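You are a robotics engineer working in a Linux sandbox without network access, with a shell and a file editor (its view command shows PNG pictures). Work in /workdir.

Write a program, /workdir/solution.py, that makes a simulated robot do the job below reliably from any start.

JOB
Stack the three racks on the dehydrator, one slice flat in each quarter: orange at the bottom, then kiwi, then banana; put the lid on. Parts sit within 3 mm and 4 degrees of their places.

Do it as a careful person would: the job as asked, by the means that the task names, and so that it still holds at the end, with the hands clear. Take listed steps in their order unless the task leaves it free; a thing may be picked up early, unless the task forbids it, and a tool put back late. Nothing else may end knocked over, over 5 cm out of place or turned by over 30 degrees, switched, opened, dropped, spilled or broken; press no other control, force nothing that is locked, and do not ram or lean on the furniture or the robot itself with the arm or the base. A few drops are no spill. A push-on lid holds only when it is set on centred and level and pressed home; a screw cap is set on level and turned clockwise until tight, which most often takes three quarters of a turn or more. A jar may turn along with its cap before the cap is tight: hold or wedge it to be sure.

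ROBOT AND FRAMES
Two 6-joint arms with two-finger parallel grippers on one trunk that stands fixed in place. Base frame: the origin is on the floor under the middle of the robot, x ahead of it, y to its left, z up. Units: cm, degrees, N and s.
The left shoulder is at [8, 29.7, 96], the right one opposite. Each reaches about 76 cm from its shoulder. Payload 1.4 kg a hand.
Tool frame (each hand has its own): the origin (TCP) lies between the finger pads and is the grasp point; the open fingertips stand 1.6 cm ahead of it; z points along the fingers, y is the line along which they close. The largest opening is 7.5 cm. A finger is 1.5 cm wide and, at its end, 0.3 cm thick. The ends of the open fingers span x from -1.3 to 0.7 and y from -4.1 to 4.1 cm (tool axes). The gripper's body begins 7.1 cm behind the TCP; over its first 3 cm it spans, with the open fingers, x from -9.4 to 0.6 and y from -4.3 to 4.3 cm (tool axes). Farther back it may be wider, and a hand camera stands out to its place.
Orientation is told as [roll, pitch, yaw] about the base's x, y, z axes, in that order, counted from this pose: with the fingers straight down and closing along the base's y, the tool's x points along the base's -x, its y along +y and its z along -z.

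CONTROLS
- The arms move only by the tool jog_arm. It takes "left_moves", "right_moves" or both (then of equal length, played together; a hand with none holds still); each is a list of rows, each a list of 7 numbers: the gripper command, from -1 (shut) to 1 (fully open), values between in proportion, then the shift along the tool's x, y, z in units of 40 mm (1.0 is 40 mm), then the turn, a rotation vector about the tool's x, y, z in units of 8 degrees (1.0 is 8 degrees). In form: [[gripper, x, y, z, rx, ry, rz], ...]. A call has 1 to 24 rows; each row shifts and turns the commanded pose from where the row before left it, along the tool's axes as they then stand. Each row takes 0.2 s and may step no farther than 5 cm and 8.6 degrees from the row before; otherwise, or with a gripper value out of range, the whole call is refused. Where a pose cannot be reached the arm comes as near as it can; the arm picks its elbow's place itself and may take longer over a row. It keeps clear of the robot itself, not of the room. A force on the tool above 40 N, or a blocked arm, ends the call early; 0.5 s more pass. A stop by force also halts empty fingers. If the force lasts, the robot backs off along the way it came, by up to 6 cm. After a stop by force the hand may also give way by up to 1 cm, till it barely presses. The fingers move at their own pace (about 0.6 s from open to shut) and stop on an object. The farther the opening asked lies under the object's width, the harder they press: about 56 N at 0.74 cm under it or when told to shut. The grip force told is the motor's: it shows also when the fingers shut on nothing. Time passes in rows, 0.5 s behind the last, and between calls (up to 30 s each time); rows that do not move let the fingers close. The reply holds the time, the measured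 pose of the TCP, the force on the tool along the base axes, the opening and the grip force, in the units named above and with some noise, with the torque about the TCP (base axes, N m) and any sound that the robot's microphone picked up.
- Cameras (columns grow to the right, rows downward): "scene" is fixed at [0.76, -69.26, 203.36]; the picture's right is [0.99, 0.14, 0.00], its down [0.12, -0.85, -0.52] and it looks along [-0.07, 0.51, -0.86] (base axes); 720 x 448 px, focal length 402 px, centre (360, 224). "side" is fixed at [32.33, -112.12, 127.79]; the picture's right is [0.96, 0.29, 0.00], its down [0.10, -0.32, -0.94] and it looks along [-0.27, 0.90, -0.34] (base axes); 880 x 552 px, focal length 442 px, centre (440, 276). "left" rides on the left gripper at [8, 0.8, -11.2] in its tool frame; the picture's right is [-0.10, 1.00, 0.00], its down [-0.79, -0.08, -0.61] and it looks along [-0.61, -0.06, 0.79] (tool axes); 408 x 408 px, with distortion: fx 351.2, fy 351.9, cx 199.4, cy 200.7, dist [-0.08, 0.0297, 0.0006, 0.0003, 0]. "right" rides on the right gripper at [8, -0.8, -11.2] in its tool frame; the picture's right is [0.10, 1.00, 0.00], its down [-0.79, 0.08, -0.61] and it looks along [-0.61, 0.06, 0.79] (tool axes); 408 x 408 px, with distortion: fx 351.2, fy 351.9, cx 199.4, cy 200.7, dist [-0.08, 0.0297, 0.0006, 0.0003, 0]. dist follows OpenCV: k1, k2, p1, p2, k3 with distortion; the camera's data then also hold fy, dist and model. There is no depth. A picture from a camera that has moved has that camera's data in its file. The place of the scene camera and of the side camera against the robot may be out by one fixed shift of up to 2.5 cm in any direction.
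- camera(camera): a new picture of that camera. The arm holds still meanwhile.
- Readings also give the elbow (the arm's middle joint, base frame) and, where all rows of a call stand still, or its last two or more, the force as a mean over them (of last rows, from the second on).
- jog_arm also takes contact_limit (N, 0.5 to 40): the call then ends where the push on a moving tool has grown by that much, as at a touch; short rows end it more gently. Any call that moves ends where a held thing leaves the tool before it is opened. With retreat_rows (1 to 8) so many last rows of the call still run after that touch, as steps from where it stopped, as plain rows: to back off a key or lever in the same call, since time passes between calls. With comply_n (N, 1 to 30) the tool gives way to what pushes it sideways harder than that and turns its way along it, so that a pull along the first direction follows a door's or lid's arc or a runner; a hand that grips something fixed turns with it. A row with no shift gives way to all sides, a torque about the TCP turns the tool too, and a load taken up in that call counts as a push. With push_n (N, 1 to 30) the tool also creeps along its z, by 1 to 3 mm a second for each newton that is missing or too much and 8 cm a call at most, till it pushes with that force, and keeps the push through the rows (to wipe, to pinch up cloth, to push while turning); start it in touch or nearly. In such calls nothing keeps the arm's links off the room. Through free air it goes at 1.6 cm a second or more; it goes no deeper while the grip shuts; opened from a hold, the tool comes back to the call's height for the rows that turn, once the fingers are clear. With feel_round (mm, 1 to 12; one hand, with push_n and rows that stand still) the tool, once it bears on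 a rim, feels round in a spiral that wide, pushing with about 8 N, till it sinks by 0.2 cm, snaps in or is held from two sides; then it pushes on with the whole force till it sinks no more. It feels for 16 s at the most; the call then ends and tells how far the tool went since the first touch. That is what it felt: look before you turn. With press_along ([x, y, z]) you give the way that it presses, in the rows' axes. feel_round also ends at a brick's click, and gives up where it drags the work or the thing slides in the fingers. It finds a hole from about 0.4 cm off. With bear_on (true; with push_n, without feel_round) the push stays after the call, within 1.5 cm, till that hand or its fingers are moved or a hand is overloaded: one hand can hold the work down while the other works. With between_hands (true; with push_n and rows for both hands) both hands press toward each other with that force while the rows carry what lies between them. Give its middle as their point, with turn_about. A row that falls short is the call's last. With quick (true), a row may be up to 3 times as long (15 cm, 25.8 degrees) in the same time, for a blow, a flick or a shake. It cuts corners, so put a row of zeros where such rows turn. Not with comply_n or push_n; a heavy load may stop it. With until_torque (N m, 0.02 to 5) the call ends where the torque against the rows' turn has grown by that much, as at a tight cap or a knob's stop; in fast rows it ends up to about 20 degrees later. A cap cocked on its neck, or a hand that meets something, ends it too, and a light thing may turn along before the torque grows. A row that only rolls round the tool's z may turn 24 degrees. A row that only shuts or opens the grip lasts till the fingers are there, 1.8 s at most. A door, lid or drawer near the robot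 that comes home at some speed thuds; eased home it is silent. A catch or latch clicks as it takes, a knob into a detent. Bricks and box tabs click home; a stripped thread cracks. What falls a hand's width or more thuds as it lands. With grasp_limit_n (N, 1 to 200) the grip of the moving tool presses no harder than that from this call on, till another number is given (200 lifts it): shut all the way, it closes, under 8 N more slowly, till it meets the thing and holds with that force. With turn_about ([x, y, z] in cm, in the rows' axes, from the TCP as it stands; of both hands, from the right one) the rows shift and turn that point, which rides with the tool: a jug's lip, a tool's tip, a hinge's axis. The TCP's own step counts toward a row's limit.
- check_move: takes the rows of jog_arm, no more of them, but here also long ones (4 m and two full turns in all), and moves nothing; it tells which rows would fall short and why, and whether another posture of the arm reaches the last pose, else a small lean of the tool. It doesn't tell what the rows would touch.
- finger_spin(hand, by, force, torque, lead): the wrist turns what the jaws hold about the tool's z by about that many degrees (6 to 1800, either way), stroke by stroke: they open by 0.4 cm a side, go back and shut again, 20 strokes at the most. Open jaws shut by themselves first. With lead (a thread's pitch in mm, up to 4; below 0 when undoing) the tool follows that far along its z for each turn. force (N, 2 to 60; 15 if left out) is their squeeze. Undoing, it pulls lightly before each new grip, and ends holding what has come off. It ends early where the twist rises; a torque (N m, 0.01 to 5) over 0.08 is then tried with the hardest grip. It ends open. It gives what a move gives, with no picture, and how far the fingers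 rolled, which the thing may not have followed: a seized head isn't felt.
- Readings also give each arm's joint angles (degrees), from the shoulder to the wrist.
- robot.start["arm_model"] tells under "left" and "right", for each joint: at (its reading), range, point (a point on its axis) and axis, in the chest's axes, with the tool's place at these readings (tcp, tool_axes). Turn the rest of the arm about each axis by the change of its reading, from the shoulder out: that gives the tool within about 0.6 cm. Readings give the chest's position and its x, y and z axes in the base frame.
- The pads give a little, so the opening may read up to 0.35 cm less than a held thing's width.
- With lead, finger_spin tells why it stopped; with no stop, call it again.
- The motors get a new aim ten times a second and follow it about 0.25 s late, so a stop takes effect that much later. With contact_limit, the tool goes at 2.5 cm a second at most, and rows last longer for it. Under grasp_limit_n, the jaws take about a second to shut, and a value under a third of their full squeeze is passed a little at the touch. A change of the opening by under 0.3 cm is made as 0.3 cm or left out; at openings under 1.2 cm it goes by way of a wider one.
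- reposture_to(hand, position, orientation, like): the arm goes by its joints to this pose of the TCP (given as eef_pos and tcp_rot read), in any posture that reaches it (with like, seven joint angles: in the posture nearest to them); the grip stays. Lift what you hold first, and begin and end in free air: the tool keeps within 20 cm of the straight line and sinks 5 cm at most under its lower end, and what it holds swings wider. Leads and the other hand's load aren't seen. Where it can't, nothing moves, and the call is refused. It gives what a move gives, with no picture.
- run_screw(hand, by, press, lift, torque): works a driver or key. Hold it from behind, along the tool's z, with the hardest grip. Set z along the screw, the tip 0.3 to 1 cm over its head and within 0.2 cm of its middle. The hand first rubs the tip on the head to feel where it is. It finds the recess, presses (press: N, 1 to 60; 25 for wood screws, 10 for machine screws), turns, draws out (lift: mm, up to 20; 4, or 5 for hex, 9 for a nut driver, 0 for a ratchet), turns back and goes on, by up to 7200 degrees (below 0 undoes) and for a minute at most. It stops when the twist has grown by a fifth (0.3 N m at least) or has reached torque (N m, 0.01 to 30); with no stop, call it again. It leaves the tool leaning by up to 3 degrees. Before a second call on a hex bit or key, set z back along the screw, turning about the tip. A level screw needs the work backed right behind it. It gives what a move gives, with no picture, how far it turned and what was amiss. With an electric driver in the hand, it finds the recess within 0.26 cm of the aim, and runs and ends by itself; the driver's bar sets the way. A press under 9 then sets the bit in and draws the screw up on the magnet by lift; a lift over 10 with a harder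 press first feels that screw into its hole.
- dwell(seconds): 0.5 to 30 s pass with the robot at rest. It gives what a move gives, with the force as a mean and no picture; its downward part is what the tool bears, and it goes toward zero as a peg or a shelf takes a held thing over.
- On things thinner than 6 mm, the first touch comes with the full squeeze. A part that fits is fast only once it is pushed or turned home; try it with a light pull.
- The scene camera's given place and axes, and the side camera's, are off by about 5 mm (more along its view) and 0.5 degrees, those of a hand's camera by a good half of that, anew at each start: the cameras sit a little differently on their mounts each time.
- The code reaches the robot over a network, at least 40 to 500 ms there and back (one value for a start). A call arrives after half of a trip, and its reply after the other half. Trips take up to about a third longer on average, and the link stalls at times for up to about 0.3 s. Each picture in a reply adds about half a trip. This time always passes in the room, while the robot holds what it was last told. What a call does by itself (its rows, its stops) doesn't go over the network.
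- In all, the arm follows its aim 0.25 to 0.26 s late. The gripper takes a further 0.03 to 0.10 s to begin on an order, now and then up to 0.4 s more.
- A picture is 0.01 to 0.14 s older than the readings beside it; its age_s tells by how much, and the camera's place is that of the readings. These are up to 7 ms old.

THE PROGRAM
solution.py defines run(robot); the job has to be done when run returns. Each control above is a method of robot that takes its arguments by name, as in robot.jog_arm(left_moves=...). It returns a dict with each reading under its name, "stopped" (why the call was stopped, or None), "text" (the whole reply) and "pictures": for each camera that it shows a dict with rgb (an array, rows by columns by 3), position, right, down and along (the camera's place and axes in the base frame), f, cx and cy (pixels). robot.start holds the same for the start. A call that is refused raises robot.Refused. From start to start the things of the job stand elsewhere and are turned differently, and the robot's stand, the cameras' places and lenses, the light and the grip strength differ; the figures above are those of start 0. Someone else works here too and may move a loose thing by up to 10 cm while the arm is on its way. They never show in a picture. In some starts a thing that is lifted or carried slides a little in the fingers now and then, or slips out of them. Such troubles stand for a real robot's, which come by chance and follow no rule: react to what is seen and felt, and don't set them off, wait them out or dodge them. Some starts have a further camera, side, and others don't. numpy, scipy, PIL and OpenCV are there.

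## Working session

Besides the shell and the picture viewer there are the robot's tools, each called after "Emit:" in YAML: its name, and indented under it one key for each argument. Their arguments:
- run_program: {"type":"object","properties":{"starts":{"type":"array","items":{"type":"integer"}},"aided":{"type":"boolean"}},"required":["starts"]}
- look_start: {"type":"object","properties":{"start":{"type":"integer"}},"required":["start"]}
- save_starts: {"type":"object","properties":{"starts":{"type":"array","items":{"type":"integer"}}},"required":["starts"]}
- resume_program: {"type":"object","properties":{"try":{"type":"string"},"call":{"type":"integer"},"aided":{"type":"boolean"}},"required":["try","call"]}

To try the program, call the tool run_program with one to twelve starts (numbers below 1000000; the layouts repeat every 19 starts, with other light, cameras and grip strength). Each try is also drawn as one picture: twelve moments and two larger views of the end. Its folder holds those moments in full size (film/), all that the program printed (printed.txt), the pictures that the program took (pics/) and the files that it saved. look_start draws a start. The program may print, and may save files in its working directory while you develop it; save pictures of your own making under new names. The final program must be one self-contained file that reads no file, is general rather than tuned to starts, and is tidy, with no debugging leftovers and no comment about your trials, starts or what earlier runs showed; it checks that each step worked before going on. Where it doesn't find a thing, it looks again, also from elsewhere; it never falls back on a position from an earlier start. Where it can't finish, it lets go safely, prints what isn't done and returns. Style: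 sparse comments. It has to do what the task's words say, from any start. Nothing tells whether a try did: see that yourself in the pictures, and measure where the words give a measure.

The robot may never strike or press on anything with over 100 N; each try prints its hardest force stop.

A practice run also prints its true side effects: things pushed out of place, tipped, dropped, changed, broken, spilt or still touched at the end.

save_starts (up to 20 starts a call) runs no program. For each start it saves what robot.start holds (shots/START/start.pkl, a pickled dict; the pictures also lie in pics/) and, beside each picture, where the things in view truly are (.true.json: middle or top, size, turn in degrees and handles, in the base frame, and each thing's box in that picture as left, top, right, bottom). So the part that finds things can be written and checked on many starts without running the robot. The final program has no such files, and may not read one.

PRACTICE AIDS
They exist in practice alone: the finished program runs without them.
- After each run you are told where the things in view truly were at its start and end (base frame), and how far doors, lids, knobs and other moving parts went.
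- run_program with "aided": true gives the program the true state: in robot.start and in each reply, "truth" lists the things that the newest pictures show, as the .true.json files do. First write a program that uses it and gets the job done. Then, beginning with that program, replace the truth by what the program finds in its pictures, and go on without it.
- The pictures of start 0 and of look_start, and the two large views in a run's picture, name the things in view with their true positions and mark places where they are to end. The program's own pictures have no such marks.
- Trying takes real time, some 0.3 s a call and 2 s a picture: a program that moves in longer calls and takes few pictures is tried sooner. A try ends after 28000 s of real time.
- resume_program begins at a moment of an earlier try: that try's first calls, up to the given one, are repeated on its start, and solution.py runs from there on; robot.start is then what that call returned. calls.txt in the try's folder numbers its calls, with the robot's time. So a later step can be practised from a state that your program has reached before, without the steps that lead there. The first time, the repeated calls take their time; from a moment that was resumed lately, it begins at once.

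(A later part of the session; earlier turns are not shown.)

```bash
cd /workdir && ls && wc -l src/*.py && cat src/job.py
```

```text
__pycache__
a1.py
a10.py
a11.py
a12.py
a13.py
a14.py
a2.py
a3.py
a4.py
a5.py
a6.py
a7.py
a8.py
a9.py
b1.py
b10.py
b11.py
b12.py
b13.py
b14.py
b15.py
b16.py
b17.py
b2.py
b3.py
b4.py
b5.py
b6.py
b7.py
b8.py
b9.py
ban.pkl
build.sh
c1.py
c2.py
c3.py
c4.py
cache
cal14.pkl
ck.py
cov.py
cov2.py
cov3.py
cov4.py
cues.pkl
cues2.pkl
d1.py
dry.py
dryall.sh
ds.py
ds16.pkl
e1.py
e2.py
e3.py
e4.py
e5.py
e6.py
e7.py
ed.py
f1.py
f2.py
f3.py
fin.py
final.py
final_A.py
final_B.py
g1.py
g2.py
g3.py
g4.py
g5.py
g6.py
h1.py
h2.py
h3.py
inrack.pkl
k1.py
k2.py
k3.py
k4.py
k5.py
k6.py
k7.py
ld.py
ld0.py
ld1.py
ld2.py
ld3.py
ld4.py
lids.pkl
lidstrips.pkl
lint.py
m1.py
m2.py
m3.py
m4.py
m5.py
m6.py
m7.py
mk.sh
mv.py
mv2.py
mv3.py
n1.py
n10.py
n11.py
n12.py
n13.py
n2.py
n3.py
n4.py
n5.py
n6.py
n7.py
n8.py
n9.py
neg.pkl
o16.txt
o23.txt
off.py
p1.py
pics
play.pkl
r1.py
r2.py
r3.py
r4.py
r5.py
r6.py
r7.py
r8.py
r9.py
racks.pkl
rep.py
runs
sh.py
shots
sol_old.py
solution.py
src
src_026
src_027
src_029
src_033
src_034b
src_038
src_043
src_bak1
src_bak2
st.py
st2.py
st3.py
st4.py
start0
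t1.py
t2.py
t3.py
t30.py
t4.py
t41.py
t5.py
t6.py
t7.py
t8.py
t9.py
tools.py
top.py
v
   324 src/arm.py
    97 src/dbg.py
    26 src/exp1.py
    27 src/exp10.py
    17 src/exp11.py
    28 src/exp12.py
    13 src/exp13.py
    32 src/exp14.py
    32 src/exp15.py
    46 src/exp2.py
     1 src/exp20.py
    19 src/exp21.py
     4 src/exp22.py
     2 src/exp23.py
     3 src/exp24.py
     1 src/exp25.py
    54 src/exp3.py
    11 src/exp4.py
     9 src/exp5.py
    17 src/exp6.py
    37 src/exp7.py
    49 src/exp8.py
    29 src/exp9.py
    47 src/exp_common.py
   100 src/find.py
   514 src/job.py
    74 src/job0.py
   162 src/kin.py
    42 src/models.py
   294 src/parts.py
   155 src/plan.py
   137 src/room.py
   214 src/see.py
   363 src/table.py
  2980 total


# ---------------------------------------------------------------- handling the parts

LAYERS = (Rack, None), (Rack, ORANGE), (Rack, KIWI), (Lid, BANANA)


class Job(Table):
    SEATS = {Base: 0.87, Rack: 3.3}

    def __init__(self, robot):
        super().__init__(robot)
        self.bays, self.filled, self.tolerance = [], set(), dict.fromkeys(FRUITS, 0.18)
        self.drag, self.just_checked = np.zeros(3), False

    # -- picking up

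    def glimpse(self, part, view):
        """Whether a picture shows a part; what it shows is taken in."""
        before = part.sighting
        if isinstance(part.kind, Fruit):
            self.observe(view, part.centre.copy(), 12, keep=part)
        else:
            fit = self.sight(part, view, 11)
            if fit:
                self.update(part, fit)
        return part.sighting is not None and part.sighting is not before

    def revisit(self, part, arm):
        """Looks for a part from farther off, and forgets it if it is not there."""
        for away, turned in ((22, 0), (28, 25), (20, -25)):
            self.face(arm, part.centre, away, turned=turned)
            if self.glimpse(part, arm.look()):
                return True
        self.forget(part)
        self.hints.append((part.kind, part.centre))
        return False

    def forget(self, part):
        self.calibration.release(part)
        self.loose = [place for place in self.loose if place is not part]

    def approach(self, arm, part, hover, opening):
        """Goes to a pose near a part and makes sure that the part is still where it was."""
        planned, tray, arm.opening = part.frame.copy(), copy.copy(self.tray), opening
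        self.go(arm, hover)
        at_hand = self.glimpse(part, arm.look())
        found = at_hand or self.revisit(part, arm)
        at_hand or note("unseen", part.kind.name)
        (far, angle), soft = distance(planned, part.frame), isinstance(part.kind, Fruit)
        if not found or far > (2.2 if soft else 1.0) or angle > 6:
            if soft and tray and apart(tray.centre, self.tray.centre) < 0.8 and not self.over_stack(planned[:3, 3]):
                self.review_tray()
            raise Trouble(f"the {part.kind.name} lies elsewhere")
        if not at_hand or far > 1.0:
            arm.opening = opening
            self.go(arm, part.frame @ inv(planned) @ hover)
            self.glimpse(part, arm.look())

    def close_on(self, arm, kind):
        if not isinstance(kind, Fruit):
            # Jaws that start to shut from close by meet the part gently.
            arm.grip(kind.width + kind.ease, Arm.UNLIMITED)
            arm.grip(kind.width - kind.bite, kind.squeeze)
            return arm.holds()
        for deeper in (0, 0.12):
            arm.pinch(kind.width + kind.ease - deeper)
            if arm.holds():
                return True
            arm.grip(kind.width + 0.8)
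        return False

    def take(self, move):
        arm, part, kind, opening = move.arm, move.part, move.part.kind, opening_for(move.part.kind, move.cramped)
        grasp = grasp_on(kind, np.eye(4), move.yaw, move.lean)
        self.mishaps.append(part.frame @ grasp)
        self.approach(arm, part, backed(part.frame @ grasp, RUN_IN), opening)
        frame = part.likely
        goal = frame @ grasp
        note("seen", kind.name, twist_between(part.frame, part.seen), check(part.seen, kind))
        if self.room(part, move.cramped and self.tray).way_in(arm, part.frame @ grasp, opening) < 0.07 or arm.margin(goal) < 0.05:
            raise Trouble(f"the hand cannot get at the {kind.name}")
        if self.room(part).clearance(arm, part.frame @ grasp, opening) < 0:
            # Close to the rim of the tray, only the upper edge of a slice can be gripped.
            goal = shifted(goal, (-0.5 - kind.hold) * UP)
        arm.reach(backed(goal, 1.8), 0.2)
        arm.reach(goal, 0.12, step=0.6)
        note("at grasp", twist_between(arm.tool, goal), "lag", arm.lag, "F", arm.reply[f"{arm.hand}_ft_force"])
        held = inv(arm.tool) @ frame @ pose(turn(move.yaw if isinstance(kind, Fruit) else 0))
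        held[1, 3] -= apply(held, kind.hold * UP)[1]
        arm.held = part, held
        if not self.close_on(arm, kind):
            arm.held = None
            arm.grip(max(opening, arm.gap + 0.3))
            arm.move(backed(goal, 4))
            raise Trouble(f"the fingers missed the {kind.name}")
        if not isinstance(kind, Fruit) and part.height == kind.origin and tilt(part.frame) < 3:
            self.bays.append(Place(kind, part.frame))
        self.forget(part)
        if arm.move(shifted(goal, 1.5 * UP), step=0.8) and (not arm.holds() or arm.move(shifted(goal, 1.5 * UP))):
            raise Trouble(f"the {kind.name} could not be lifted")
        if not arm.holds():
            self.measure_load(arm, arm.look())

    # -- putting down

    def measure_load(self, arm, view):
        """Finds how the part now sits in the fingers."""
        part, held = arm.held
        guess, soft = arm.tool @ held, isinstance(part.kind, Fruit)
        if soft:
            fit = part.kind.measure(view, guess, arm.gap)
        else:
            fit = part.kind.measure(view, guess)
            fit = fit and fit.turned_toward(heading(guess[:3, 0]), part.kind.period)
        off = distance(guess, fit.frame)[0] if fit else math.inf
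        note("load", *((fit.share, fit.count, twist_between(guess, fit.frame)) if fit else ("none",)), check(fit.frame if fit else guess, part.kind), arm.reply[f"{arm.hand}_grasp_force"])
        if not (soft and off < 1 or arm.holds()):
            raise Trouble(f"the {part.kind.name} slipped out")
        if off < 2:
            seen = arm.mount @ fit.local
            if soft:
                # A slice's distance from the camera is less sure than its bearing, and it swings level as it is set down.
                ray = seen[:3, 3] - arm.mount[:3, 3]
                ray /= np.linalg.norm(ray)
                seen = shifted(seen, -0.5 * ray * np.clip((seen - held)[:3, 3] @ ray, -0.3, 0.3))
                seen = pose(held[:3, :3], seen[:3, 3] + (held - seen)[:3, 2] * 0.4 * (distance(seen, held)[1] > 5))
            arm.held = part, seen

    def put_yaw(self, arm, target):
        room, held = self.room(), inv(arm.held[1])
        yaws = range(0, 360, 5 if isinstance(target.kind, Fruit) else 90)
        worth, yaw = max((merit(room, arm, target.frame @ pose(turn(yaw)) @ held, target.opening, target.hover), yaw) for yaw in yaws)
        if not np.isfinite(worth):
            raise Trouble(f"the {target.kind.name} cannot be put down as it is held")
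        return pose(turn(yaw))

    def put(self, arm, target):
        spin = self.put_yaw(arm, target)
        (self.lay if isinstance(target.kind, Fruit) else self.seat)(arm, target, spin)
        part, held = arm.held
        part.height, part.sighting, part.in_rack, part.fixes = target.place().height, None, None, 0
        part.put(arm.tool @ held)
        if isinstance(part.kind, Fruit):
            part.put(pose(None, target.centre))
            part.in_rack = target.local[:3, 3] if target.exact else None
        self.loose.append(part)
        arm.held = None
        arm.grip(target.opening)
        arm.move(shifted(arm.tool, (target.hover + 0.5) * UP), step=1.5, rest=1)

    def lay(self, arm, target, spin):
        part, frame = arm.held[0], target.frame
        hover = shifted(frame @ spin @ inv(arm.held[1]), target.hover * UP)
        # The hand keeps on in one direction, so that the play of its joints is the same for the picture and the laying.
        bearing = heading(target.centre - arm.kin.foot)
        lead = turn(bearing) @ [-0.6, math.copysign(0.8, wrap(heading(part.centre - arm.kin.foot) - bearing)), 0]
        self.go(arm, shifted(hover, (2.5 * lead + UP) * target.exact))
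        arm.move(shifted(hover, lead * target.exact), step=0.6, rest=1)
        view = arm.look()
        self.measure_load(arm, view)
        view.hide_slice(part.kind, arm.tool @ arm.held[1])
        before = target.centre
        shown = self.observe(view, before, 10)
        if shown and target.exact:
            frame = levelled(self.top.seen @ target.local)
        note("rack", frame is not target.frame and twist_between(target.frame, frame))
        if apart(before, target.centre) > 1 or not Planner(self).is_free(target, part, 0):
            raise Trouble(f"the place for the {part.kind.name} has changed")
        goal = frame @ spin @ inv(arm.held[1])
        arm.reach(shifted(goal, (target.hover - 0.5) * UP), 0.3, step=0.6)
        arm.reach(shifted(goal, 0.7 * UP), 0.15)
        arm.reach(shifted(goal, 0.15 * UP), 0.1, step=0.4)
        for _ in range(2 if target.exact else 0):
            miss = self.sight_over(arm, target)
            shown = shown or miss.any() or self.just_checked
            if not shown:
                self.top.sighting = None
                raise Trouble("the rack does not show")
            if not 0.08 < np.linalg.norm(miss) < 0.7:
                break
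            goal = shifted(goal, (arm.tool - goal)[:3, 3] * [1, 1, 0] - miss)
            arm.reach(shifted(goal, 0.15 * UP), 0.06)
        note("at put", twist_between(arm.tool, goal), "F", arm.reply[f"{arm.hand}_ft_force"], told_near(arm.tool @ arm.held[1], target.kind))

    def sight_over(self, arm, target):
        """How far a held slice is to the side of its place, if one picture shows both."""
        view = arm.look()
        self.measure_load(arm, view)
        held = arm.tool @ arm.held[1]
        view.hide_slice(target.kind, held)
        rack = self.sight(self.top, view, 0)
        note("low", rack and rack.count, rack and (held - rack.frame @ target.local)[:3, 3] * 10)
        return (held - rack.frame @ target.local)[:3, 3] * [1, 1, 0] if rack else np.zeros(3)

    def seat(self, arm, target, spin):
        self.go(arm, shifted(target.frame @ spin @ inv(arm.held[1]), target.hover * UP))
        self.measure_load(arm, arm.look())
        goal = target.frame @ spin @ inv(arm.held[1])
        arm.reach(shifted(goal, 1.3 * UP), 0.12)
        for limit in (6, 12, 18):
            if not arm.move(shifted(goal, 0.2 * UP), step=0.25, rest=1, contact_limit=limit):
                break
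        if target.exact and arm.tool[2, 3] < goal[2, 3] + 0.45:
            arm.reach(shifted(goal, 0.2 * UP), 0.08)
        note("lower", twist_between(goal, arm.tool), arm.tool[2, 3] - goal[2, 3], "F", arm.reply[f"{arm.hand}_ft_force"])
        # The soft arm slides outward as it bears down.
        press = turn(heading(target.centre - arm.kin.foot)) @ [-0.07, 0, -0.1 if target.exact else -0.4]
        arm.move(shifted(goal, press), step=0.2, rest=1, contact_limit=6)
        note("lower", twist_between(goal, arm.tool), arm.tool[2, 3] - goal[2, 3], "F", arm.reply[f"{arm.hand}_ft_force"])
        self.measure_load(arm, arm.look())
        if target.exact and not self.sits(arm.tool @ arm.held[1], target.frame):
            raise Trouble(f"the {target.kind.name} did not go down")
        if target.exact and self.top.kind is Base:
            self.draw_base(arm)

    def draw_base(self, arm):
        """Slides the dehydrator closer, by the rack just set on it, no farther than its far quarters call for."""
        base = self.top
        for _ in range(3):
            shifts = [self.inward(point, 59.7, 0, 12) for point in apply(base.frame, Rack.quarters)]
            wanted = max(shifts, key=np.linalg.norm)
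            ways = [turn(heading(sum(shifts)) + aside)[:, 0] for aside in range(-45, 46, 5)]
            shift = max((way * Planner(self).free_run(base, way, 1.08 * np.linalg.norm(wanted) + 0.15) for way in ways),
                        key=lambda shift: shift @ sum(shifts))
            if np.linalg.norm(shift) < 0.9:
                return
            note("PULL base", shift, base.centre, told_near(base.frame, Base))
            start = arm.tool
            arm.haul(shift)
            self.calibration.release(base)
            base.sighting, base.frame = None, shifted(base.frame, (arm.tool - start)[:3, 3] * [1, 1, 0])
            self.drag = 0.11 * shift / np.linalg.norm(shift)
            self.measure_load(arm, arm.look())
            note("drawn", base.centre, told_near(base.frame, Base))

    def carry(self, move):
        note("MOVE", move.part.kind.name, move.arm.hand, move.merit, "lean", move.lean, move.part.centre, "to", move.target.centre, "cramped" * move.cramped, move.target.exact)
        self.take(move)
        self.put(move.arm, move.target)
        self.mishaps.pop()

    def recover(self):
        """Frees the hands after a step that failed."""
        for arm in self.arms:
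            if arm.held and arm.holds():
                part = arm.held[0]
                try:
                    arm.move(shifted(arm.tool, 2 * UP))
                    self.put(arm, Target(part.kind, part, np.eye(4), exact=False))
                except Trouble:
                    if arm.holds():
                        arm.move(pose(arm.tool[:3, :3], [*arm.tool[:2, 3], self.height + 1.5]), step=0.5, contact_limit=8)
            if arm.held:
                note("lost", arm.held[0].kind.name, arm.tool[:3, 3])
                self.lose(arm)
            for _ in range(3):
                if self.room().clearance(arm, arm.tool) < 2:
                    arm.rise(2.5)

    def lose(self, arm):
        """Notes where a part may have fallen; a large one counts as lying right below until it has been looked for."""
        part, frame = arm.held[0], levelled(arm.tool @ arm.held[1])
        self.hints += [(part.kind, point) for point in np.linspace(part.centre, frame[:3, 3], 4)]
        arm.held = None
        arm.grip(arm.gap + 1.5)
        if not isinstance(part.kind, Fruit):
            while self.room().distances(apply(frame, shell(part.kind)) + 0.8 * UP).min() > 1:
                frame = shifted(frame, -0.2 * UP)
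            self.loose.append(Place(part.kind, frame))

    def persist(self, step):
        """Repeats a step until it says that its work is done."""
        failures = 0
        for _ in range(45):
            try:
                if step():
                    return
                failures = 0
            except Trouble as trouble:
                note("TROUBLE", trouble)
                self.recover()
                failures += 1
                if failures == 9:
                    raise
        raise Trouble("too many tries failed")

    def account_for(self, kind, count, least):
        """Looks where parts were lost while some of a kind are missing, and everywhere if too few are left."""
        for part in self.all(kind):
            if not part.sighting and not isinstance(kind, Fruit):
                self.revisit(part, self.nearer_arm(part.centre))
        points = {tuple(np.round(point[:2] / 8)): point for lost, point in self.hints if lost is kind}
        self.hints = [hint for hint in self.hints if hint[0] is not kind]
        for (away, turned), point in itertools.product(((26, 0), (32, 30), (26, -30)), reversed(points.values())):
            if len(self.all(kind)) < count:
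                point = np.array([*point[:2], self.top.centre[2] if self.over_stack(point) else self.height + 1])
                arm = self.nearer_arm(point)
                self.face(arm, point, away, turned=turned)
                if isinstance(kind, Fruit):
                    self.observe(arm.look(), point, 18)
                else:
                    self.find_fallen(kind, arm.look(), point)
        self.search(kind, least)
        if len(self.all(kind)) < least:
            raise Trouble(f"no {kind.name} was found")

    # -- the racks and the lid

    def draw_closer(self, pull):
        arm, part, planned = pull.arm, pull.part, pull.part.centre.copy()
        note("PULL", part.kind.name, part.centre, (pull.end - pull.start)[:3, 3], tilt(pose(pull.start[:3, :3] @ FINGERS_DOWN)))
        self.mishaps.append(pull.start)
        self.approach(arm, part, shifted(backed(pull.start, 3), 3 * UP), CLAW)
        start, end = (shifted(tool, part.likely[:3, 3] - planned) for tool in (pull.start, pull.end))
        way = (end - start)[:3, 3] * [1, 1, 0] / apart(start[:3, 3], end[:3, 3])
        if part.kind is not Lid:
            arm.reach(shifted(start, 2.2 * UP), 0.3)
            arm.reach(start, 0.2)
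            arm.move(end, step=0.8, rest=1, contact_limit=20)
        else:
            press = pose(rot([0, math.radians(4), 0]), [1.9, 0, 0.3])
            arm.reach(shifted(start, 0.5 * UP), 0.2)
            arm.move(start, start @ press, end @ press, step=0.5, rest=1)
        note("pulled", arm.tool[:3, 3] - start[:3, 3], arm.reply[f"{arm.hand}_ft_force"])
        self.calibration.release(part)
        part.sighting, part.frame = None, shifted(part.frame, (arm.tool - start)[:3, 3] * [0.9, 0.9, 0])
        free = shifted(arm.tool, -0.6 * way * (part.kind is not Lid))
        arm.move(free, shifted(free, 3.5 * UP), step=1.5)
        if self.revisit(part, arm) and apart(planned, part.centre) > 1:
            self.mishaps.pop()
        note("drawn", part.centre - planned)

    def inward(self, point, easy, least, most):
        """The shift that brings a point within `easy` of the nearer arm."""
        foot = self.nearer_arm(point).kin.foot
        return turn(heading(foot - point))[:, 0] * np.clip(apart(foot, point) - easy, least, most)

    def sits(self, frame, seat):
        """Whether a part in this pose has sunk into its seat all round."""
        rim = apply(inv(seat) @ frame, circle(HALF, 0, 4))
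        note("sits", rim.mean(axis=0), rim[:, 2], told_near(frame, Rack), told_near(self.stack[0].frame, Base))
        return rim[:, 2].max() < 0.45 and np.linalg.norm(rim.mean(axis=0)) < 0.7

    def toward_axis(self):
        """A small shift from the middle of the top rack that keeps the stack plumb over the dehydrator."""
        lowest = next((place for place in self.stack if place.sighting), self.top)
        offset = apply(inv(self.top.frame), lowest.centre - self.drag * (lowest.kind is Rack)) * [1, 1, 0]
        return np.clip(offset, -0.17, 0.17) * (np.linalg.norm(offset) < 0.6)

    def add(self, kind, fruit):
        """One step toward the next rack or the lid, over a rack that is full of a fruit. True once it sits."""
        count = 4 - len(self.stack) if kind is Rack else 1
        self.account_for(kind, count, 0)
        if not any(self.over_stack(part.centre, 14) for part in self.all(kind)):
            if not fruit:
                self.check_top()
            elif not self.fill(fruit):
                return False
        self.account_for(kind, count, 1)
        rise = self.SEATS[self.top.kind] + kind.origin - Rack.origin
        seat, planner = Target(kind, self.top, pose(None, rise * UP + self.toward_axis())), Planner(self)
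        parts = sorted(self.all(kind), key=lambda part: apart(self.left.kin.foot, part.centre))
        for part in parts:
            if self.over_stack(part.centre, 14):
                part.height = seat.place().height
                if not self.revisit(part, self.left):
                    return False
                if self.sits(part.seen, self.top.seen @ seat.local):
                    self.loose = [place for place in self.loose if not self.over_stack(place.centre)]
                    self.stack.append(part)
                    return True
                parts = [part]
                break
        stops = [Target(kind, bay, pose(None, UP * (kind.origin - bay.height)), exact=False) for bay in self.bays]
        if self.tray and kind is Lid:
            play = np.maximum(Tray.half - HALF - 2, 0)
            stops += [Target(kind, self.tray, pose(None, [*share * play, kind.origin + Tray.floor]), exact=False) for share in (-1, 0, 1)]
        if self.over_stack(parts[0].centre, 14):
            move = planner.relay(parts[0], stops, [seat]) or planner.move(parts[0], seat)
        else:
            move = best(planner.move(part, seat) for part in parts)
            if not move and kind is Lid:
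                move = planner.relay(parts[0], stops, [seat])
        if move:
            self.carry(move)
            if move.target is not seat:
                self.revisit(move.part, self.nearer_arm(move.part.centre))
            return False
        if not any(np.isfinite(planner.merits(arm, seat, None)).any() for arm in self.arms):
            raise Trouble(f"the {Base.name} is out of reach")
        pull = best(planner.pull(part, self.inward(part.centre, 56 if kind is Rack else 62, 5.5, 17.5)) for part in parts)
        if not pull:
            raise Trouble(f"the {kind.name} is out of reach")
        self.draw_closer(pull)
        return False

    # -- the slices

    def stops(self, fruit, support, spots, spacing):
        """Those spots on a support that are free and lie best for both arms, as places to hand a slice over."""
        points = apply(support.frame, spots)

        def distances(point):
            return np.linalg.norm((points - point)[:, :2], axis=1)

        cost = sum(np.maximum(distances(arm.kin.foot) - easy, 0) ** 2 for arm, easy in ((self.left, 45), (self.right, 56)))
        cost[self.room(support).elbow_room(points - fruit.origin * UP) < fruit.radius + spacing / 2] = math.inf
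        stops = []
        while len(stops) < 6 and np.isfinite(cost).any():
            stops.append(Target(fruit, support, pose(None, spots[cost.argmin()]), exact=False))
            cost[distances(stops[-1].centre) < spacing] = math.inf
        return stops

    def tray_stops(self, fruit):
        spans = [np.linspace(-half, half, round(4 * half)) for half in Tray.half - fruit.radius - 1.4]
        spots = np.array([[x, y, Tray.floor + fruit.origin] for x in spans[0] for y in spans[1]])
        return self.stops(fruit, self.tray, spots, 2) if self.tray else []

    def table_stops(self, fruit):
        """The table is sure to lie between the things that have stood on it."""
        feet = [apply(place.frame, shell(place.kind)) for place in (self.top, self.tray, *self.bays) if place]
        hull = cv2.convexHull(np.vstack(feet)[:, :2].astype(np.float32))
        spots = [[x, y, fruit.origin] for x in range(15, 70) for y in range(-35, 36)
                 if cv2.pointPolygonTest(hull, (x, y), True) > fruit.radius]
        return self.stops(fruit, Place(Tray, pose(None, self.height * UP)), np.array(spots), 3)

    def fill(self, fruit):
        """One step toward a full top rack. True once each quarter has its slice, flat in its middle."""
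        middles = Rack.quarters + fruit.origin * UP + self.toward_axis() / 2
        quarters = [Target(fruit, self.top, pose(None, middle)) for middle in middles]

        def laid(within):
            return {quarter: part for quarter in quarters for part in self.all(fruit)
                    if np.linalg.norm(part.centre - quarter.centre) < within and tilt(part.seen) < 6}

        def anew(part, quarter):
            """A slice that is laid again tends to err as before, so it is aimed a little the other way."""
            miss = apply(inv(quarter.frame), part.centre) * [1, 1, 0]
            return Target(fruit, self.top, shifted(quarter.local, -0.35 * miss * (np.linalg.norm(miss) < 0.35)))

        self.filled.discard(fruit)
        self.just_checked = not self.top.sighting
        if self.just_checked:
            self.check_top()
        self.account_for(fruit, 4, min(len(laid(1.0)) + 1, 4))
        done = laid(1.0)
        if len(done) == 4:
            self.check_top()
            note("FINAL", *[(part.centre - quarter.centre)[:2] * 10 for quarter, part in laid(1.0).items()])
            if len(self.all(fruit)) < 4:
                return False
            done = laid(self.tolerance[fruit])
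            if len(done) == 4:
                self.filled.add(fruit)
                self.tolerance[fruit] = max(self.tolerance[fruit], 0.25)
                return True
            self.tolerance[fruit] = min(self.tolerance[fruit] + 0.015, 0.3)
        planner = Planner(self)
        empty = [quarter for quarter in quarters if quarter not in done]
        parts = [part for part in self.all(fruit) if part not in done.values()]
        strays = [part for part in parts if self.over_stack(part.centre)]
        if strays:
            move = best(planner.move(part, anew(part, quarter)) for part in strays for quarter in empty)
        else:
            moves = [[planner.move(part, quarter) for quarter in empty] for part in parts]
            scores = np.array([[move.merit if move else -5 for move in row] for row in moves]).reshape(len(parts), len(empty))
            move = best(moves[i][j] for i, j in zip(*optimize.linear_sum_assignment(-scores)))
        for enough, find_stops, planner in ((3, self.tray_stops, planner), (2.4, self.table_stops, planner),
                                            (-5, self.tray_stops, Planner(self, cramped=True))):
            if not move or move.merit < enough and not strays:
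                stops = find_stops(fruit)
                move = best([move, *(planner.relay(part, stops, empty) for part in strays or parts)])
        move = move or Planner(self).make_way(done, parts, empty)
        if not move:
            for part in parts:
                self.revisit(part, self.nearer_arm(part.centre))
            raise Trouble(f"no {fruit.name} slice can be brought to its quarter")
        self.carry(move)
        if not self.glimpse(move.part, move.arm.look()):
            note("unseen after put")
            self.revisit(move.part, move.arm)
        note("laid", (move.part.centre - move.target.centre) * 10, "true", true_offset(move.part.frame, fruit), move.part.fixes)
        return False

    # -- the whole job

    def do(self):
        self.persist(self.survey)
        for kind, fruit in LAYERS:
            self.persist(functools.partial(self.add, kind, fruit))

    def undone(self):
        for kind, fruit in LAYERS[max(len(self.stack) - 1, 0):]:
            if fruit and fruit not in self.filled:
                yield f"the {fruit.name} slices"
            yield f"the {kind.name} over the {fruit.name if fruit else Base.name}"

    def withdraw(self):
        for arm in self.arms:
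            self.park(arm)
        return True


def run(robot):
    job = Job(robot)
    try:
        job.do()
    except Trouble as trouble:
        print(f"Stopped because {trouble}. Not done: {', '.join(job.undone())}.")
    try:
        job.persist(job.withdraw)
    except Trouble as trouble:
        print(f"The arms are not parked because {trouble}.")
```

```bash
cd /workdir && cat src/plan.py
```

```text
# ---------------------------------------------------------------- choosing how to hold a part

LEANS = np.arange(0, 58, 4)
YAWS = np.arange(0, 360, 10)
CLAW = 1.3

Move = collections.namedtuple("Move", "merit arm part target yaw lean cramped")
Pull = collections.namedtuple("Pull", "merit arm part start end")


def grasp_on(kind, frame, yaw, lean):
    return frame @ grasp_pose(kind.hold * UP, yaw, lean)


def opening_for(kind, cramped):
    return kind.width + (0.6 if cramped else kind.spare)


def merit(room, arm, tool, gap, rise, runs_in=False):
    """How well a hand can work at a pose and rise from it; minus infinity where it cannot."""
    aside = abs(wrap(heading(tool[:3, 1]) - 90 - heading(tool[:3, 3] - arm.kin.foot)))
    if aside > 75 or arm.kin.margin(tool) < -3:
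        return -math.inf
    margin = min(arm.margin(tool), arm.margin(shifted(tool, rise * UP)))
    clear = (room.way_in if runs_in else room.clearance)(arm, tool, gap) if margin > 0.3 else 0
    return 0.25 * min(margin, 4) + 3 * min(clear, 1.0) - aside / 100 if clear > 0.15 else -math.inf


def best(moves):
    return max((move for move in moves if move), key=lambda move: move.merit, default=None)


class Target:
    """Where a part is to go, told from the thing that will bear it."""

    def __init__(self, kind, support, local, exact=True):
        self.kind, self.support, self.local, self.exact = kind, support, local, exact
        self.hover = Rack.top + 1.2 if isinstance(kind, Fruit) else 2.4
        self.opening = opening_for(kind, isinstance(kind, Fruit))

    @property
    def frame(self):
        return self.support.frame @ self.local

    @property
    def centre(self):
        return self.frame[:3, 3]

    def place(self):
        return Place(self.kind, self.frame, self.support.height + self.local[2, 3])


class Planner:
    """Rates the ways to take parts to targets while nothing moves, as if the parts that are `gone` had left."""

    def __init__(self, table, *gone, cramped=False):
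        self.table, self.room, self.cramped = table, functools.partial(table.room, *gone), cramped
        self.merits = functools.lru_cache(maxsize=None)(self.merits)

    def merits(self, arm, where, without):
        """For each lean and yaw, how well a part can be taken from its place or put down at a target."""
        cramped = self.cramped and isinstance(where, Place)
        if isinstance(where, Target):
            gap, rise, face = where.opening, where.hover, UP
        else:
            gap, rise, face = opening_for(where.kind, cramped), 1.5, where.seen[:3, 2]
        tools = [grasp_on(where.kind, where.frame, yaw, lean) for lean in LEANS for yaw in YAWS]
        room, whole = self.room(without, cramped and self.table.tray), self.room(without)
        worths = np.array([merit(room, arm, tool, gap, rise, isinstance(where, Place)) for tool in tools])
        for k in np.flatnonzero(np.isfinite(worths)):
            worths[k] += (cramped and 6 * min(whole.clearance(arm, tools[k], gap), 0.5)) - self.qualms(tools[k], face)
        return worths.reshape(len(LEANS), -1)

    def qualms(self, tool, face):
        """What speaks against a grasp that closes askew to a tipped face, or is like one that has failed."""
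        return (10 * max(abs(tool[:3, 1] @ face) - 0.04, 0)
                + sum(2 * max(1 - np.dot(distance(tool, failed), (1 / 4, 1 / 50)), 0) for failed in self.table.mishaps))

    def is_free(self, target, part, margin=0.2):
        points = apply(target.frame, shell(part.kind) + UP * (0.3 if isinstance(part.kind, Fruit) else 1.0))
        return self.room(part).distances(points).min() > margin

    def move(self, part, target):
        """The best grasp, by either hand, that serves both to pick a part up and to put it down."""
        round_part, moves = isinstance(part.kind, Fruit), []
        fold = 1 if round_part else len(YAWS) // 4
        cost = abs(LEANS - 12) / 30 + np.maximum(LEANS - 28, 0) / 10 * target.exact
        for arm in self.table.arms if self.is_free(target, part) else ():
            picks = self.merits(arm, part, part if round_part else None)
            if np.isfinite(picks).any():
                puts = self.merits(arm, target, part if apart(part.centre, target.centre) < 25 - 15 * round_part else None)
                puts = np.tile(puts.reshape(len(LEANS), -1, fold).max(axis=1), len(YAWS) // fold)
                total = picks + puts - cost[:, None]
                if target.exact:
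                    # A flat grasp is unsteady, so it is kept for a dehydrator that cannot be reached otherwise.
                    needed = LEANS[np.isfinite(puts).any(axis=1).argmax()] * (target.support.kind is Base)
                    total[LEANS > max(needed, 42)] = -math.inf
                row, column = np.unravel_index(total.argmax(), total.shape)
                moves.append(Move(total[row, column], arm, part, target, YAWS[column], LEANS[row], self.cramped))
        return best(move for move in moves if np.isfinite(move.merit))

    def relay(self, part, stops, targets):
        """The first leg of the best way to any of the targets by way of a stop."""
        moves, then = [], Planner(self.table, part)
        for stop in stops:
            first, rested = self.move(part, stop), stop.place()
            second = first and best(then.move(rested, target) for target in targets)
            moves.append(second and first._replace(merit=min(first.merit + 2, second.merit) - 1))
        return best(moves)

    def make_way(self, laid, waiting, targets):
        """The best move of a laid slice on to a target, so that a waiting one can have its place."""
        moves = []
        for place, part in laid.items():
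            first, then = best(self.move(part, target) for target in targets), Planner(self.table, part)
            second = first and best(then.move(other, place) for other in waiting)
            moves.append(second and first._replace(merit=min(first.merit, second.merit)))
        return best(moves)

    def free_run(self, part, way, most, margin=0.3):
        """How far a part can slide that way."""
        room, underside = self.room(part), apply(part.frame, shell(part.kind)) + 0.9 * UP
        free = [room.elbow_room(underside + length * way).min() > margin for length in np.arange(0.5, most + 0.1, 0.5)]
        return np.cumprod(free).sum() / 2

    @staticmethod
    def hooks(arm, part, way):
        """Where fingertips can draw a part along: worth, point, lean and the idle travel."""
        if part.kind is Rack:
            wall = 8.6 / np.abs(way @ part.frame[:3, :2]).max()
            for lean, inside, depth in itertools.product((28, 36, 44, 50, 55), (1.4, 2, 2.6, 3.2, 3.8), (1.2, 2.0)):
                idle = inside - (depth - 0.3) * math.tan(math.radians(lean))
                yield depth - lean / 30 - idle, part.centre + (wall - inside) * way + (Rack.top - depth) * UP, lean, idle
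        else:
            # Past some 44 degrees of lean the pads no longer touch the lid, only the smooth fingers do.
            for lean, inside in itertools.product((28, 33, 37, 40, 43, 47, 51), (0.8, 1.3, 2)):
                points = apply(part.frame, square_marks(HALF - inside, 0, 1, span=7, count=7)[:, :3])
                yield inside - (lean / 38) ** 6, min(points, key=lambda point: apart(point, arm.kin.foot)), lean, 0.8

    def pull(self, part, wanted):
        """The best way to draw a part closer by about that shift, the lid by its top, a rack by its near wall."""
        arm, pulls = self.table.nearer_arm(part.centre), []
        room, others = self.room(), self.room(part)
        for aside, margin in itertools.product(range(-40, 41, 10), (0.3, 1.8)):
            way = turn(heading(wanted) + aside)[:, 0]
            length = self.free_run(part, way, np.linalg.norm(wanted), margin)
            for worth, point, lean, idle in self.hooks(arm, part, way) if length >= 1 else ():
                yaw, gain = heading(point - arm.kin.foot), length * math.cos(math.radians(aside))
                start = grasp_pose(point, yaw, lean)
                end = grasp_pose(point + (length + idle) * way, yaw, max(lean - 1.5 * gain, 28) if part.kind is Lid else lean)
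                worth += margin + gain / 2 + min(merit(room, arm, start, CLAW, 2), merit(others, arm, end, CLAW, 0))
                pulls.append(Pull(worth - self.qualms(start, UP), arm, part, start, end))
        return best(pull for pull in pulls if np.isfinite(pull.merit))
```

```bash
cd /workdir && cat src/table.py
```

```text
# ---------------------------------------------------------------- knowing where things are

class Table:
    """What the robot knows about the table, and the looking that keeps it up to date."""

    USUAL_HEIGHTS = (74, 78, 70, 82, 66)
    INNER, NEAR, FAR = np.array([[20, 23.5, -10], [29, 25, 0], [47, 23, 17]])
    SEARCH_SHIFTS = (12, -12, -30, 20, 6, -6, -18)

    def __init__(self, robot):
        self.left, self.right = self.arms = [Arm(robot, hand) for hand in ("left", "right")]
        self.calibration = Calibration(self.arms, float(self.USUAL_HEIGHTS[0]))
        self.stack, self.loose, self.hints, self.mishaps, self.tray = [], [], [], [], None
        self.shots = {arm: [(robot.start["pictures"][arm.hand], arm.read, arm.gap)] for arm in self.arms}
        self.searches = 0
        self.given_mounts = {arm: arm.mount for arm in self.arms}
        for arm in self.arms:
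            self.find_mount(arm)

    @property
    def height(self):
        return self.calibration.table

    @property
    def top(self):
        return self.stack[-1]

    def all(self, kind):
        return [place for place in self.loose if place.kind is kind]

    def slices(self):
        return [place for place in self.loose if isinstance(place.kind, Fruit)]

    def room(self, *without):
        places = self.stack[-1:] + self.loose + [self.tray]
        return Room([place for place in places if place and place not in without], self.height)

    def over_stack(self, point, half=HALF):
        return np.abs(apply(inv(self.top.frame), point)[:2]).max() < half

    def find_mount(self, arm):
        mount, share = find_mount([shot[0] for shot in self.shots[arm]], self.given_mounts[arm], Arm.OPEN)
        note("mount", arm.hand, share, mount[:3, 3] - self.given_mounts[arm][:3, 3])
        if share > 0.4:
            arm.mount = mount

    # -- moving about

    def station(self, arm, swivel, out, up, lean):
        return pose(turn(swivel), arm.kin.foot * [1, 1, 0]) @ tool_pose((out, 0, self.height + up), 0, lean)

    def park(self, arm):
        goal = self.station(arm, 50 if arm is self.left else -50, 27, 25, 0)
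        if distance(arm.tool, goal)[0] > 4:
            self.travel(arm, self.room().route(arm, goal))

    def travel(self, arm, path):
        """Follows a route, feeling its way where it passes close to things."""
        room, arm.lag = self.room(), np.zeros(6)
        grip = {} if arm.held else {"grasp_limit_n": Arm.UNLIMITED}
        for tight, stretch in itertools.groupby(path, lambda tool: room.clearance(arm, tool) < 1.5):
            if arm.move(*stretch, step=3.3, rest=1, **grip, **({"contact_limit": 20} if tight else {})):
                raise Trouble(f"the {arm.hand} arm was stopped on its way")
        arm.aim = between(arm.aim, arm.read, 0.3)

    def go(self, arm, goal):
        path = self.room().route(arm, goal)
        self.park(self.right if arm is self.left else self.left)
        self.travel(arm, path)

    def face(self, arm, point, away, **how):
        """Brings a hand's camera to look at a point."""
        room, arm.opening = self.room(), Arm.OPEN
        for tool in itertools.islice(room.viewpoints(arm, point, away, **how), 6):
            try:
                path = room.route(arm, tool)
            except Trouble:
                continue
            self.park(self.right if arm is self.left else self.left)
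            return self.travel(arm, path)
        raise Trouble(f"the {arm.hand} camera finds no view")

    def nearer_arm(self, point):
        return min(self.arms, key=lambda arm: apart(arm.kin.foot, point))

    # -- measuring the square parts

    def sight(self, place, view, within=3.0):
        """Measures a part near where it is thought to be."""
        def guesses():
            yield place.seen
            for _, frame in spot(place.kind, view, place.centre, within)[:4]:
                yield frame

        view = copy.copy(view)
        for other in self.slices():
            if apart(other.centre, place.centre) < 13 and other.centre[2] > place.centre[2]:
                view.hide_slice(other.kind, other.seen)
        others = [other for other in self.all(place.kind) + self.stack if other is not place and other.kind is place.kind]
        for guess in guesses():
            fit = place.kind.measure(view, guess)
            if (fit and abs(fit.frame[2, 3] - place.centre[2]) < (7 if place.kind is Base else 2.5)
                    and all(np.linalg.norm((other.centre - fit.frame[:3, 3]) / [5, 5, 1.6]) > 1 for other in others)):
                return fit.turned_toward(place.yaw, 90)
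        return None

    def learn(self, place, fit):
        place.sighting = fit.view.arm, fit.view.read, fit.local
        self.calibration.add(place, fit)
        self.arrange_slices()

    def update(self, place, fit):
        """Takes in a sighting of a part that may lie on something else."""
        astray = self.tray and place.height == place.kind.origin and apart(self.tray.centre, fit.frame[:3, 3]) < Tray.half[0]
        if tilt(fit.frame) < 3 and -0.8 < fit.frame[2, 3] - self.height - place.height < 0.5 and not astray:
            return self.learn(place, fit)
        self.calibration.release(place)
        place.sighting, place.frame = (fit.view.arm, fit.view.read, fit.local), fit.frame
        note("askew", place.kind.name, fit.frame[:3, 3], tilt(fit.frame))

    def find_fallen(self, kind, view, point):
        """Looks round a point for a part that lies on the table or on anything else."""
        for height in (0, 2, 4.5, self.top.height + self.top.kind.top):
            place = Place(kind, pose(None, [*point[:2], self.height + height + kind.origin]))
            fit = self.sight(place, view, 15)
            if fit:
                self.loose.append(place)
                return self.update(place, fit)

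    def observe(self, view, centre, half, keep=None):
        """Updates the slices round a point and what they lie on. Gives the fit of the top of the stack, if any."""
        fit = self.over_stack(centre) and self.sight(self.top, view, 11)
        if fit:
            self.learn(self.top, fit)
        else:
            self.trace_tray(view)
        self.notice_slices(view, centre, half, keep=keep, rack=fit)
        return fit

    def check_top(self):
        """Measures the top of the stack, from elsewhere too until it and each slice in it have shown."""
        before, fit = {place: place.fixes for place in self.slices()}, None
        for away, turned, slant in ((24, 0, 0), (30, 25, 10), (20, -25, 15), (26, -10, -10)):
            self.face(self.left, self.top.centre, away, turned=turned, slant=slant)
            fit = self.observe(self.left.look(), self.top.centre, HALF + 2) or fit
            unseen = [place for place in self.slices() if self.over_stack(place.centre) and place.fixes <= before.get(place, 0)]
            if fit and not unseen:
                return
        if not fit:
            raise Trouble(f"the {self.top.kind.name} on top cannot be seen")
        note("forget unseen", *(place.centre for place in unseen))
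        self.loose = [place for place in self.loose if place not in unseen]

    # -- the first survey

    def sweep(self, arm, swivels, ring):
        arm.opening = Arm.OPEN
        for swivel in swivels:
            self.go(arm, self.station(arm, swivel, *ring))
            self.shots[arm].append(arm.shoot())
            yield arm.view(*self.shots[arm][-1])

    def spread(self, view, height):
        """The middle of the patch of table that a picture shows."""
        return np.array([*(view.frame[:3, 3] + 30 * view.frame[:3, 2])[:2], self.height + height])

    def find_base(self):
        views = itertools.chain((arm.view(*self.shots[arm][0]) for arm in self.arms),
                                self.sweep(self.left, (-25, 0, 25, 50, -50), (33, 25, 8)),
                                self.sweep(self.right, (25, 0, -25), (33, 25, 8)))
        for view in views:
            for height in self.USUAL_HEIGHTS:
                centre = self.spread(view, Base.origin + height - self.height)
                for _, guess in spot(Base, view, centre, 28, least=0.45)[:2]:
                    fit = Base.measure(view, guess)
                    if fit and tilt(fit.frame) < 12:
                        self.calibration.table = fit.frame[2, 3] - Base.origin
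                        self.stack = [Place(Base, fit.frame)]
                        return self.learn(self.stack[0], fit)
        raise Trouble("the dehydrator was not found")

    def calibrate(self, arm, count):
        base, good = self.stack[0], 0
        for away, turned, slant in ((27, 0, 0), (22, 35, 10), (30, -35, 20), (20, 0, 25), (32, 15, 0), (25, -15, 30)):
            self.face(arm, base.centre, away, turned=turned, slant=slant)
            self.shots[arm].append(arm.shoot())
            fit = self.sight(base, arm.view(*self.shots[arm][-1]), 11)
            note("base", arm.hand, *((fit.share, fit.count, twist_between(base.frame, fit.frame)) if fit else ()))
            if fit:
                good += 1
                arm.cast = arm.cast * Base.cast(fit) ** (count / 4 / good)
                self.learn(base, fit)
            if good == count:
                break
        if not good:
            raise Trouble(f"the {arm.hand} camera cannot measure the dehydrator")
        self.find_mount(arm)
        self.calibration.solve()

    def is_free(self, point):
        """Whether a square part could stand there, within reach and clear of the known ones."""
        squares = [place for place in self.stack[-1:] + self.loose if not isinstance(place.kind, Fruit)]
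        return (apart(self.nearer_arm(point).kin.foot, point) < 88
                and all(apart(place.centre, point) > 16 for place in squares))

    def gather(self, kind, views):
        """Finds parts of a kind in wide views. Gives the points that these leave in doubt, the likeliest first."""
        fits, doubtful = [], []
        for view in views:
            for score, guess in spot(kind, view, self.spread(view, kind.origin + 0.1), 30, least=0.33)[:4]:
                fit = self.is_free(guess[:3, 3]) and kind.measure(view, guess)
                if fit and tilt(fit.frame) < 6 and abs(fit.frame[2, 3] - guess[2, 3]) < 2.5:
                    fits.append(fit)
                else:
                    doubtful.append((score, guess[:3, 3]))
        for fit in sorted(fits, key=lambda fit: -fit.count * fit.share):
            if self.is_free(fit.frame[:3, 3]):
                note("found", kind.name, fit.share, fit.count, fit.frame[:3, 3], tilt(fit.frame))
                self.loose.append(Place(kind, fit.frame))
                self.learn(self.loose[-1], fit)
        return [point for _, point in sorted(doubtful, key=lambda entry: -entry[0])]

    def collect(self, kind, count, views):
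        """Gathers parts from wide views, and looks straight at doubtful points while some are missing."""
        tried = []
        for point in self.gather(kind, views):
            if len(self.all(kind)) < count and len(tried) < 5 and self.is_free(point) and all(apart(point, t) > 6 for t in tried):
                tried.append(point)
                arm = self.nearer_arm(point)
                share = np.clip((apart(arm.kin.foot, point) - 38) / 25, 0, 1.25)
                note("doubt", kind.name, point)
                self.gather(kind, self.sweep(arm, [heading(point - arm.kin.foot)], self.NEAR + share * (self.FAR - self.NEAR)))

    def scan(self, arm, shift=0):
        swivels = (np.arange(-25, 80, 25) if arm is self.left else np.arange(25, -30, -25)) + shift
        return [*self.sweep(arm, swivels, self.FAR), *self.sweep(arm, swivels[::-1], self.NEAR)]

    def search(self, kind, count):
        """Sweeps the table again, from other places than before, until enough parts of a kind are known."""
        for arm in self.arms * 2:
            if len(self.all(kind)) >= count:
                return
            shift = self.SEARCH_SHIFTS[self.searches % len(self.SEARCH_SHIFTS)]
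            self.searches += 1
            note("search", kind.name, arm.hand, shift)
            views = self.scan(arm, shift)
            if isinstance(kind, Fruit):
                for view in itertools.chain(views, self.sweep(arm, np.arange(-50, 51, 25) + shift / 3, self.INNER)):
                    self.notice_slices(view, self.spread(view, 0), 26, forget=False)
            else:
                self.collect(kind, count, views)

    def survey(self):
        self.find_base()
        for arm, count in zip(itertools.cycle(self.arms), (4, 4, 1, 2, 2, 2, 2)):
            if not self.calibration.ties_arms(self.top):
                self.calibrate(arm, count)
        self.collect(Rack, 3, self.scan(self.left))
        self.collect(Lid, 1, self.scan(self.right) + [self.left.view(*shot) for shot in self.shots[self.left]])
        views = [arm.view(*shot) for arm in self.arms for shot in self.shots[arm]]
        self.find_tray(views)
        for view in views:
            self.notice_slices(view, self.spread(view, 0), 26, forget=False)
        return True

    # -- the tray and the slices

    def find_tray(self, views):
        frame = spot_tray(views, np.array([*self.top.centre[:2], self.height]), 60)
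        if frame is not None:
            self.tray = Place(Tray, frame)
            for view in views:
                self.trace_tray(view, laden=False)
            note("tray", self.tray.centre, self.tray.yaw, twist_between(frame, self.tray.frame))

    def on_tray(self, tray):
        return [place for place in self.slices() if (abs(apply(inv(tray.frame), place.centre)) < [*Tray.half, 4]).all()]

    def trace_tray(self, view, laden=True):
        """Measures the tray near where it is thought to be; the slices on it go along with a large correction."""
        if not self.tray:
            return
        self.tray.frame[2, 3] = self.height
        fit = Tray.measure(view, self.tray.frame)
        if fit:
            for place in self.on_tray(self.tray) if laden and apart(fit.frame[:3, 3], self.tray.centre) > 0.8 else ():
                place.sighting = None
                place.put(fit.frame @ inv(self.tray.frame) @ place.frame)
            self.tray.put(fit.frame)

    def review_tray(self):
        """Finds the tray and what lies on it anew."""
        former, views = self.tray, []
        for point in apply(former.frame, [[x, 0, 1] for x in (-13, 13, 0)]):
            arm = self.nearer_arm(former.centre)
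            self.face(arm, point, 32)
            views.append(arm.look())
        self.find_tray(views)
        if apart(former.centre, self.tray.centre) > 1:
            self.loose = [place for place in self.loose if place not in self.on_tray(former)]
        for view in views:
            self.notice_slices(view, self.tray.centre, 22)

    def arrange_slices(self):
        for place in self.slices():
            if place.in_rack is None:
                place.frame[:3, 3] = *place.seen[:2, 3], self.height + place.height
            else:
                place.frame[:3, 3] = apply(self.top.frame, place.in_rack)

    def slices_in(self, fruit, view, centre, half):
        """Measures the slices of a fruit on the table, the tray and the top rack. Gives their fits and heights."""
        eye, room, guesses, found = view.frame[:3, 3], Room([self.top], self.height), [], []
        in_rack = self.top.kind is Rack and self.over_stack(centre, HALF + half)
        for floor in (Tray.floor, self.top.height) if in_rack else (Tray.floor,):
            for _, guess in spot_slices(fruit, view, np.array([*centre[:2], self.height + floor + fruit.origin]), half):
                around = view.colours(apply(guess, circle(fruit.radius + 1.0, -fruit.origin)))
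                bare = floor == Tray.floor and Tray.colour(around / 255).sum() < 0.25 * len(around)
                if self.over_stack(guess[:3, 3]) == (floor > Tray.floor):
                    guesses.append(shifted(guess, -UP * floor * bare))
        for guess in guesses + [place.frame.copy() for place in self.all(fruit) if view.shows(place.centre[None])]:
            point, away = guess[:3, 3], np.linalg.norm(guess[:3, 3] - eye)
            if away > 48 or room.hides(eye, point) or any(apart(point, other) < 1.4 * fruit.radius for other in found):
                continue
            fit = fruit.measure(view, guess)
            rise = fit.frame[2, 3] - point[2] if fit else math.inf
            if abs(rise) < 2.5:
                found.append(fit.frame[:3, 3])
                propped = away < 30 and rise > (0 if tilt(fit.frame) > 6 else 0.035 * away)
                yield fit, point[2] - self.height + rise * propped

    def must_show(self, place, view):
        """Whether a slice could not be missed in a picture."""
        eye, radius = view.frame[:3, 3], place.kind.radius
        away = np.linalg.norm(eye - place.centre)
        return (away < min(40, 2.1 * (eye[2] - place.centre[2])) and view.shows(apply(place.frame, circle(radius + 0.5, 0)))
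                and not Room([self.top], self.height).hides(eye, place.centre, 0.6 * radius))

    def notice_slices(self, view, centre, half, forget=True, keep=None, rack=None):
        """Updates the loose slices from a picture; `rack` is the fit of the top rack in it."""
        for fruit in FRUITS:
            missed = [place for place in self.all(fruit) if forget and place is not keep and place.in_rack is None
                      and abs(place.centre - centre)[:2].max() < half - 1 and self.must_show(place, view)]
            for fit, height in self.slices_in(fruit, view, centre, half):
                point = np.array([*fit.frame[:2, 3], self.height + height])
                twins = [place for place in self.all(fruit) if np.linalg.norm(place.centre - point) < 1.4 * fruit.radius]
                place = twins[0] if twins else Place(fruit, pose(None, point))
                if not twins:
                    self.loose.append(place)
                if forget or not place.sighting or np.linalg.norm(fit.eye) < np.linalg.norm(place.sighting[2][:3, 3]):
                    place.sighting, place.height = (view.arm, view.read, fit.local), height
                if rack and self.over_stack(point):
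                    place.fix(on_ray(rack.eye, (inv(rack.local) @ fit.local)[:3, 3], height - self.top.height + 0.025))
                elif not twins or apart(point, place.centre) > 0.6:
                    place.in_rack = None
                missed = [other for other in missed if other is not place]
            for place in missed:
                note("forget", fruit.name, place.centre)
            self.hints += [(fruit, place.centre) for place in missed]
            self.loose = [place for place in self.loose if place not in missed]
        self.arrange_slices()
```

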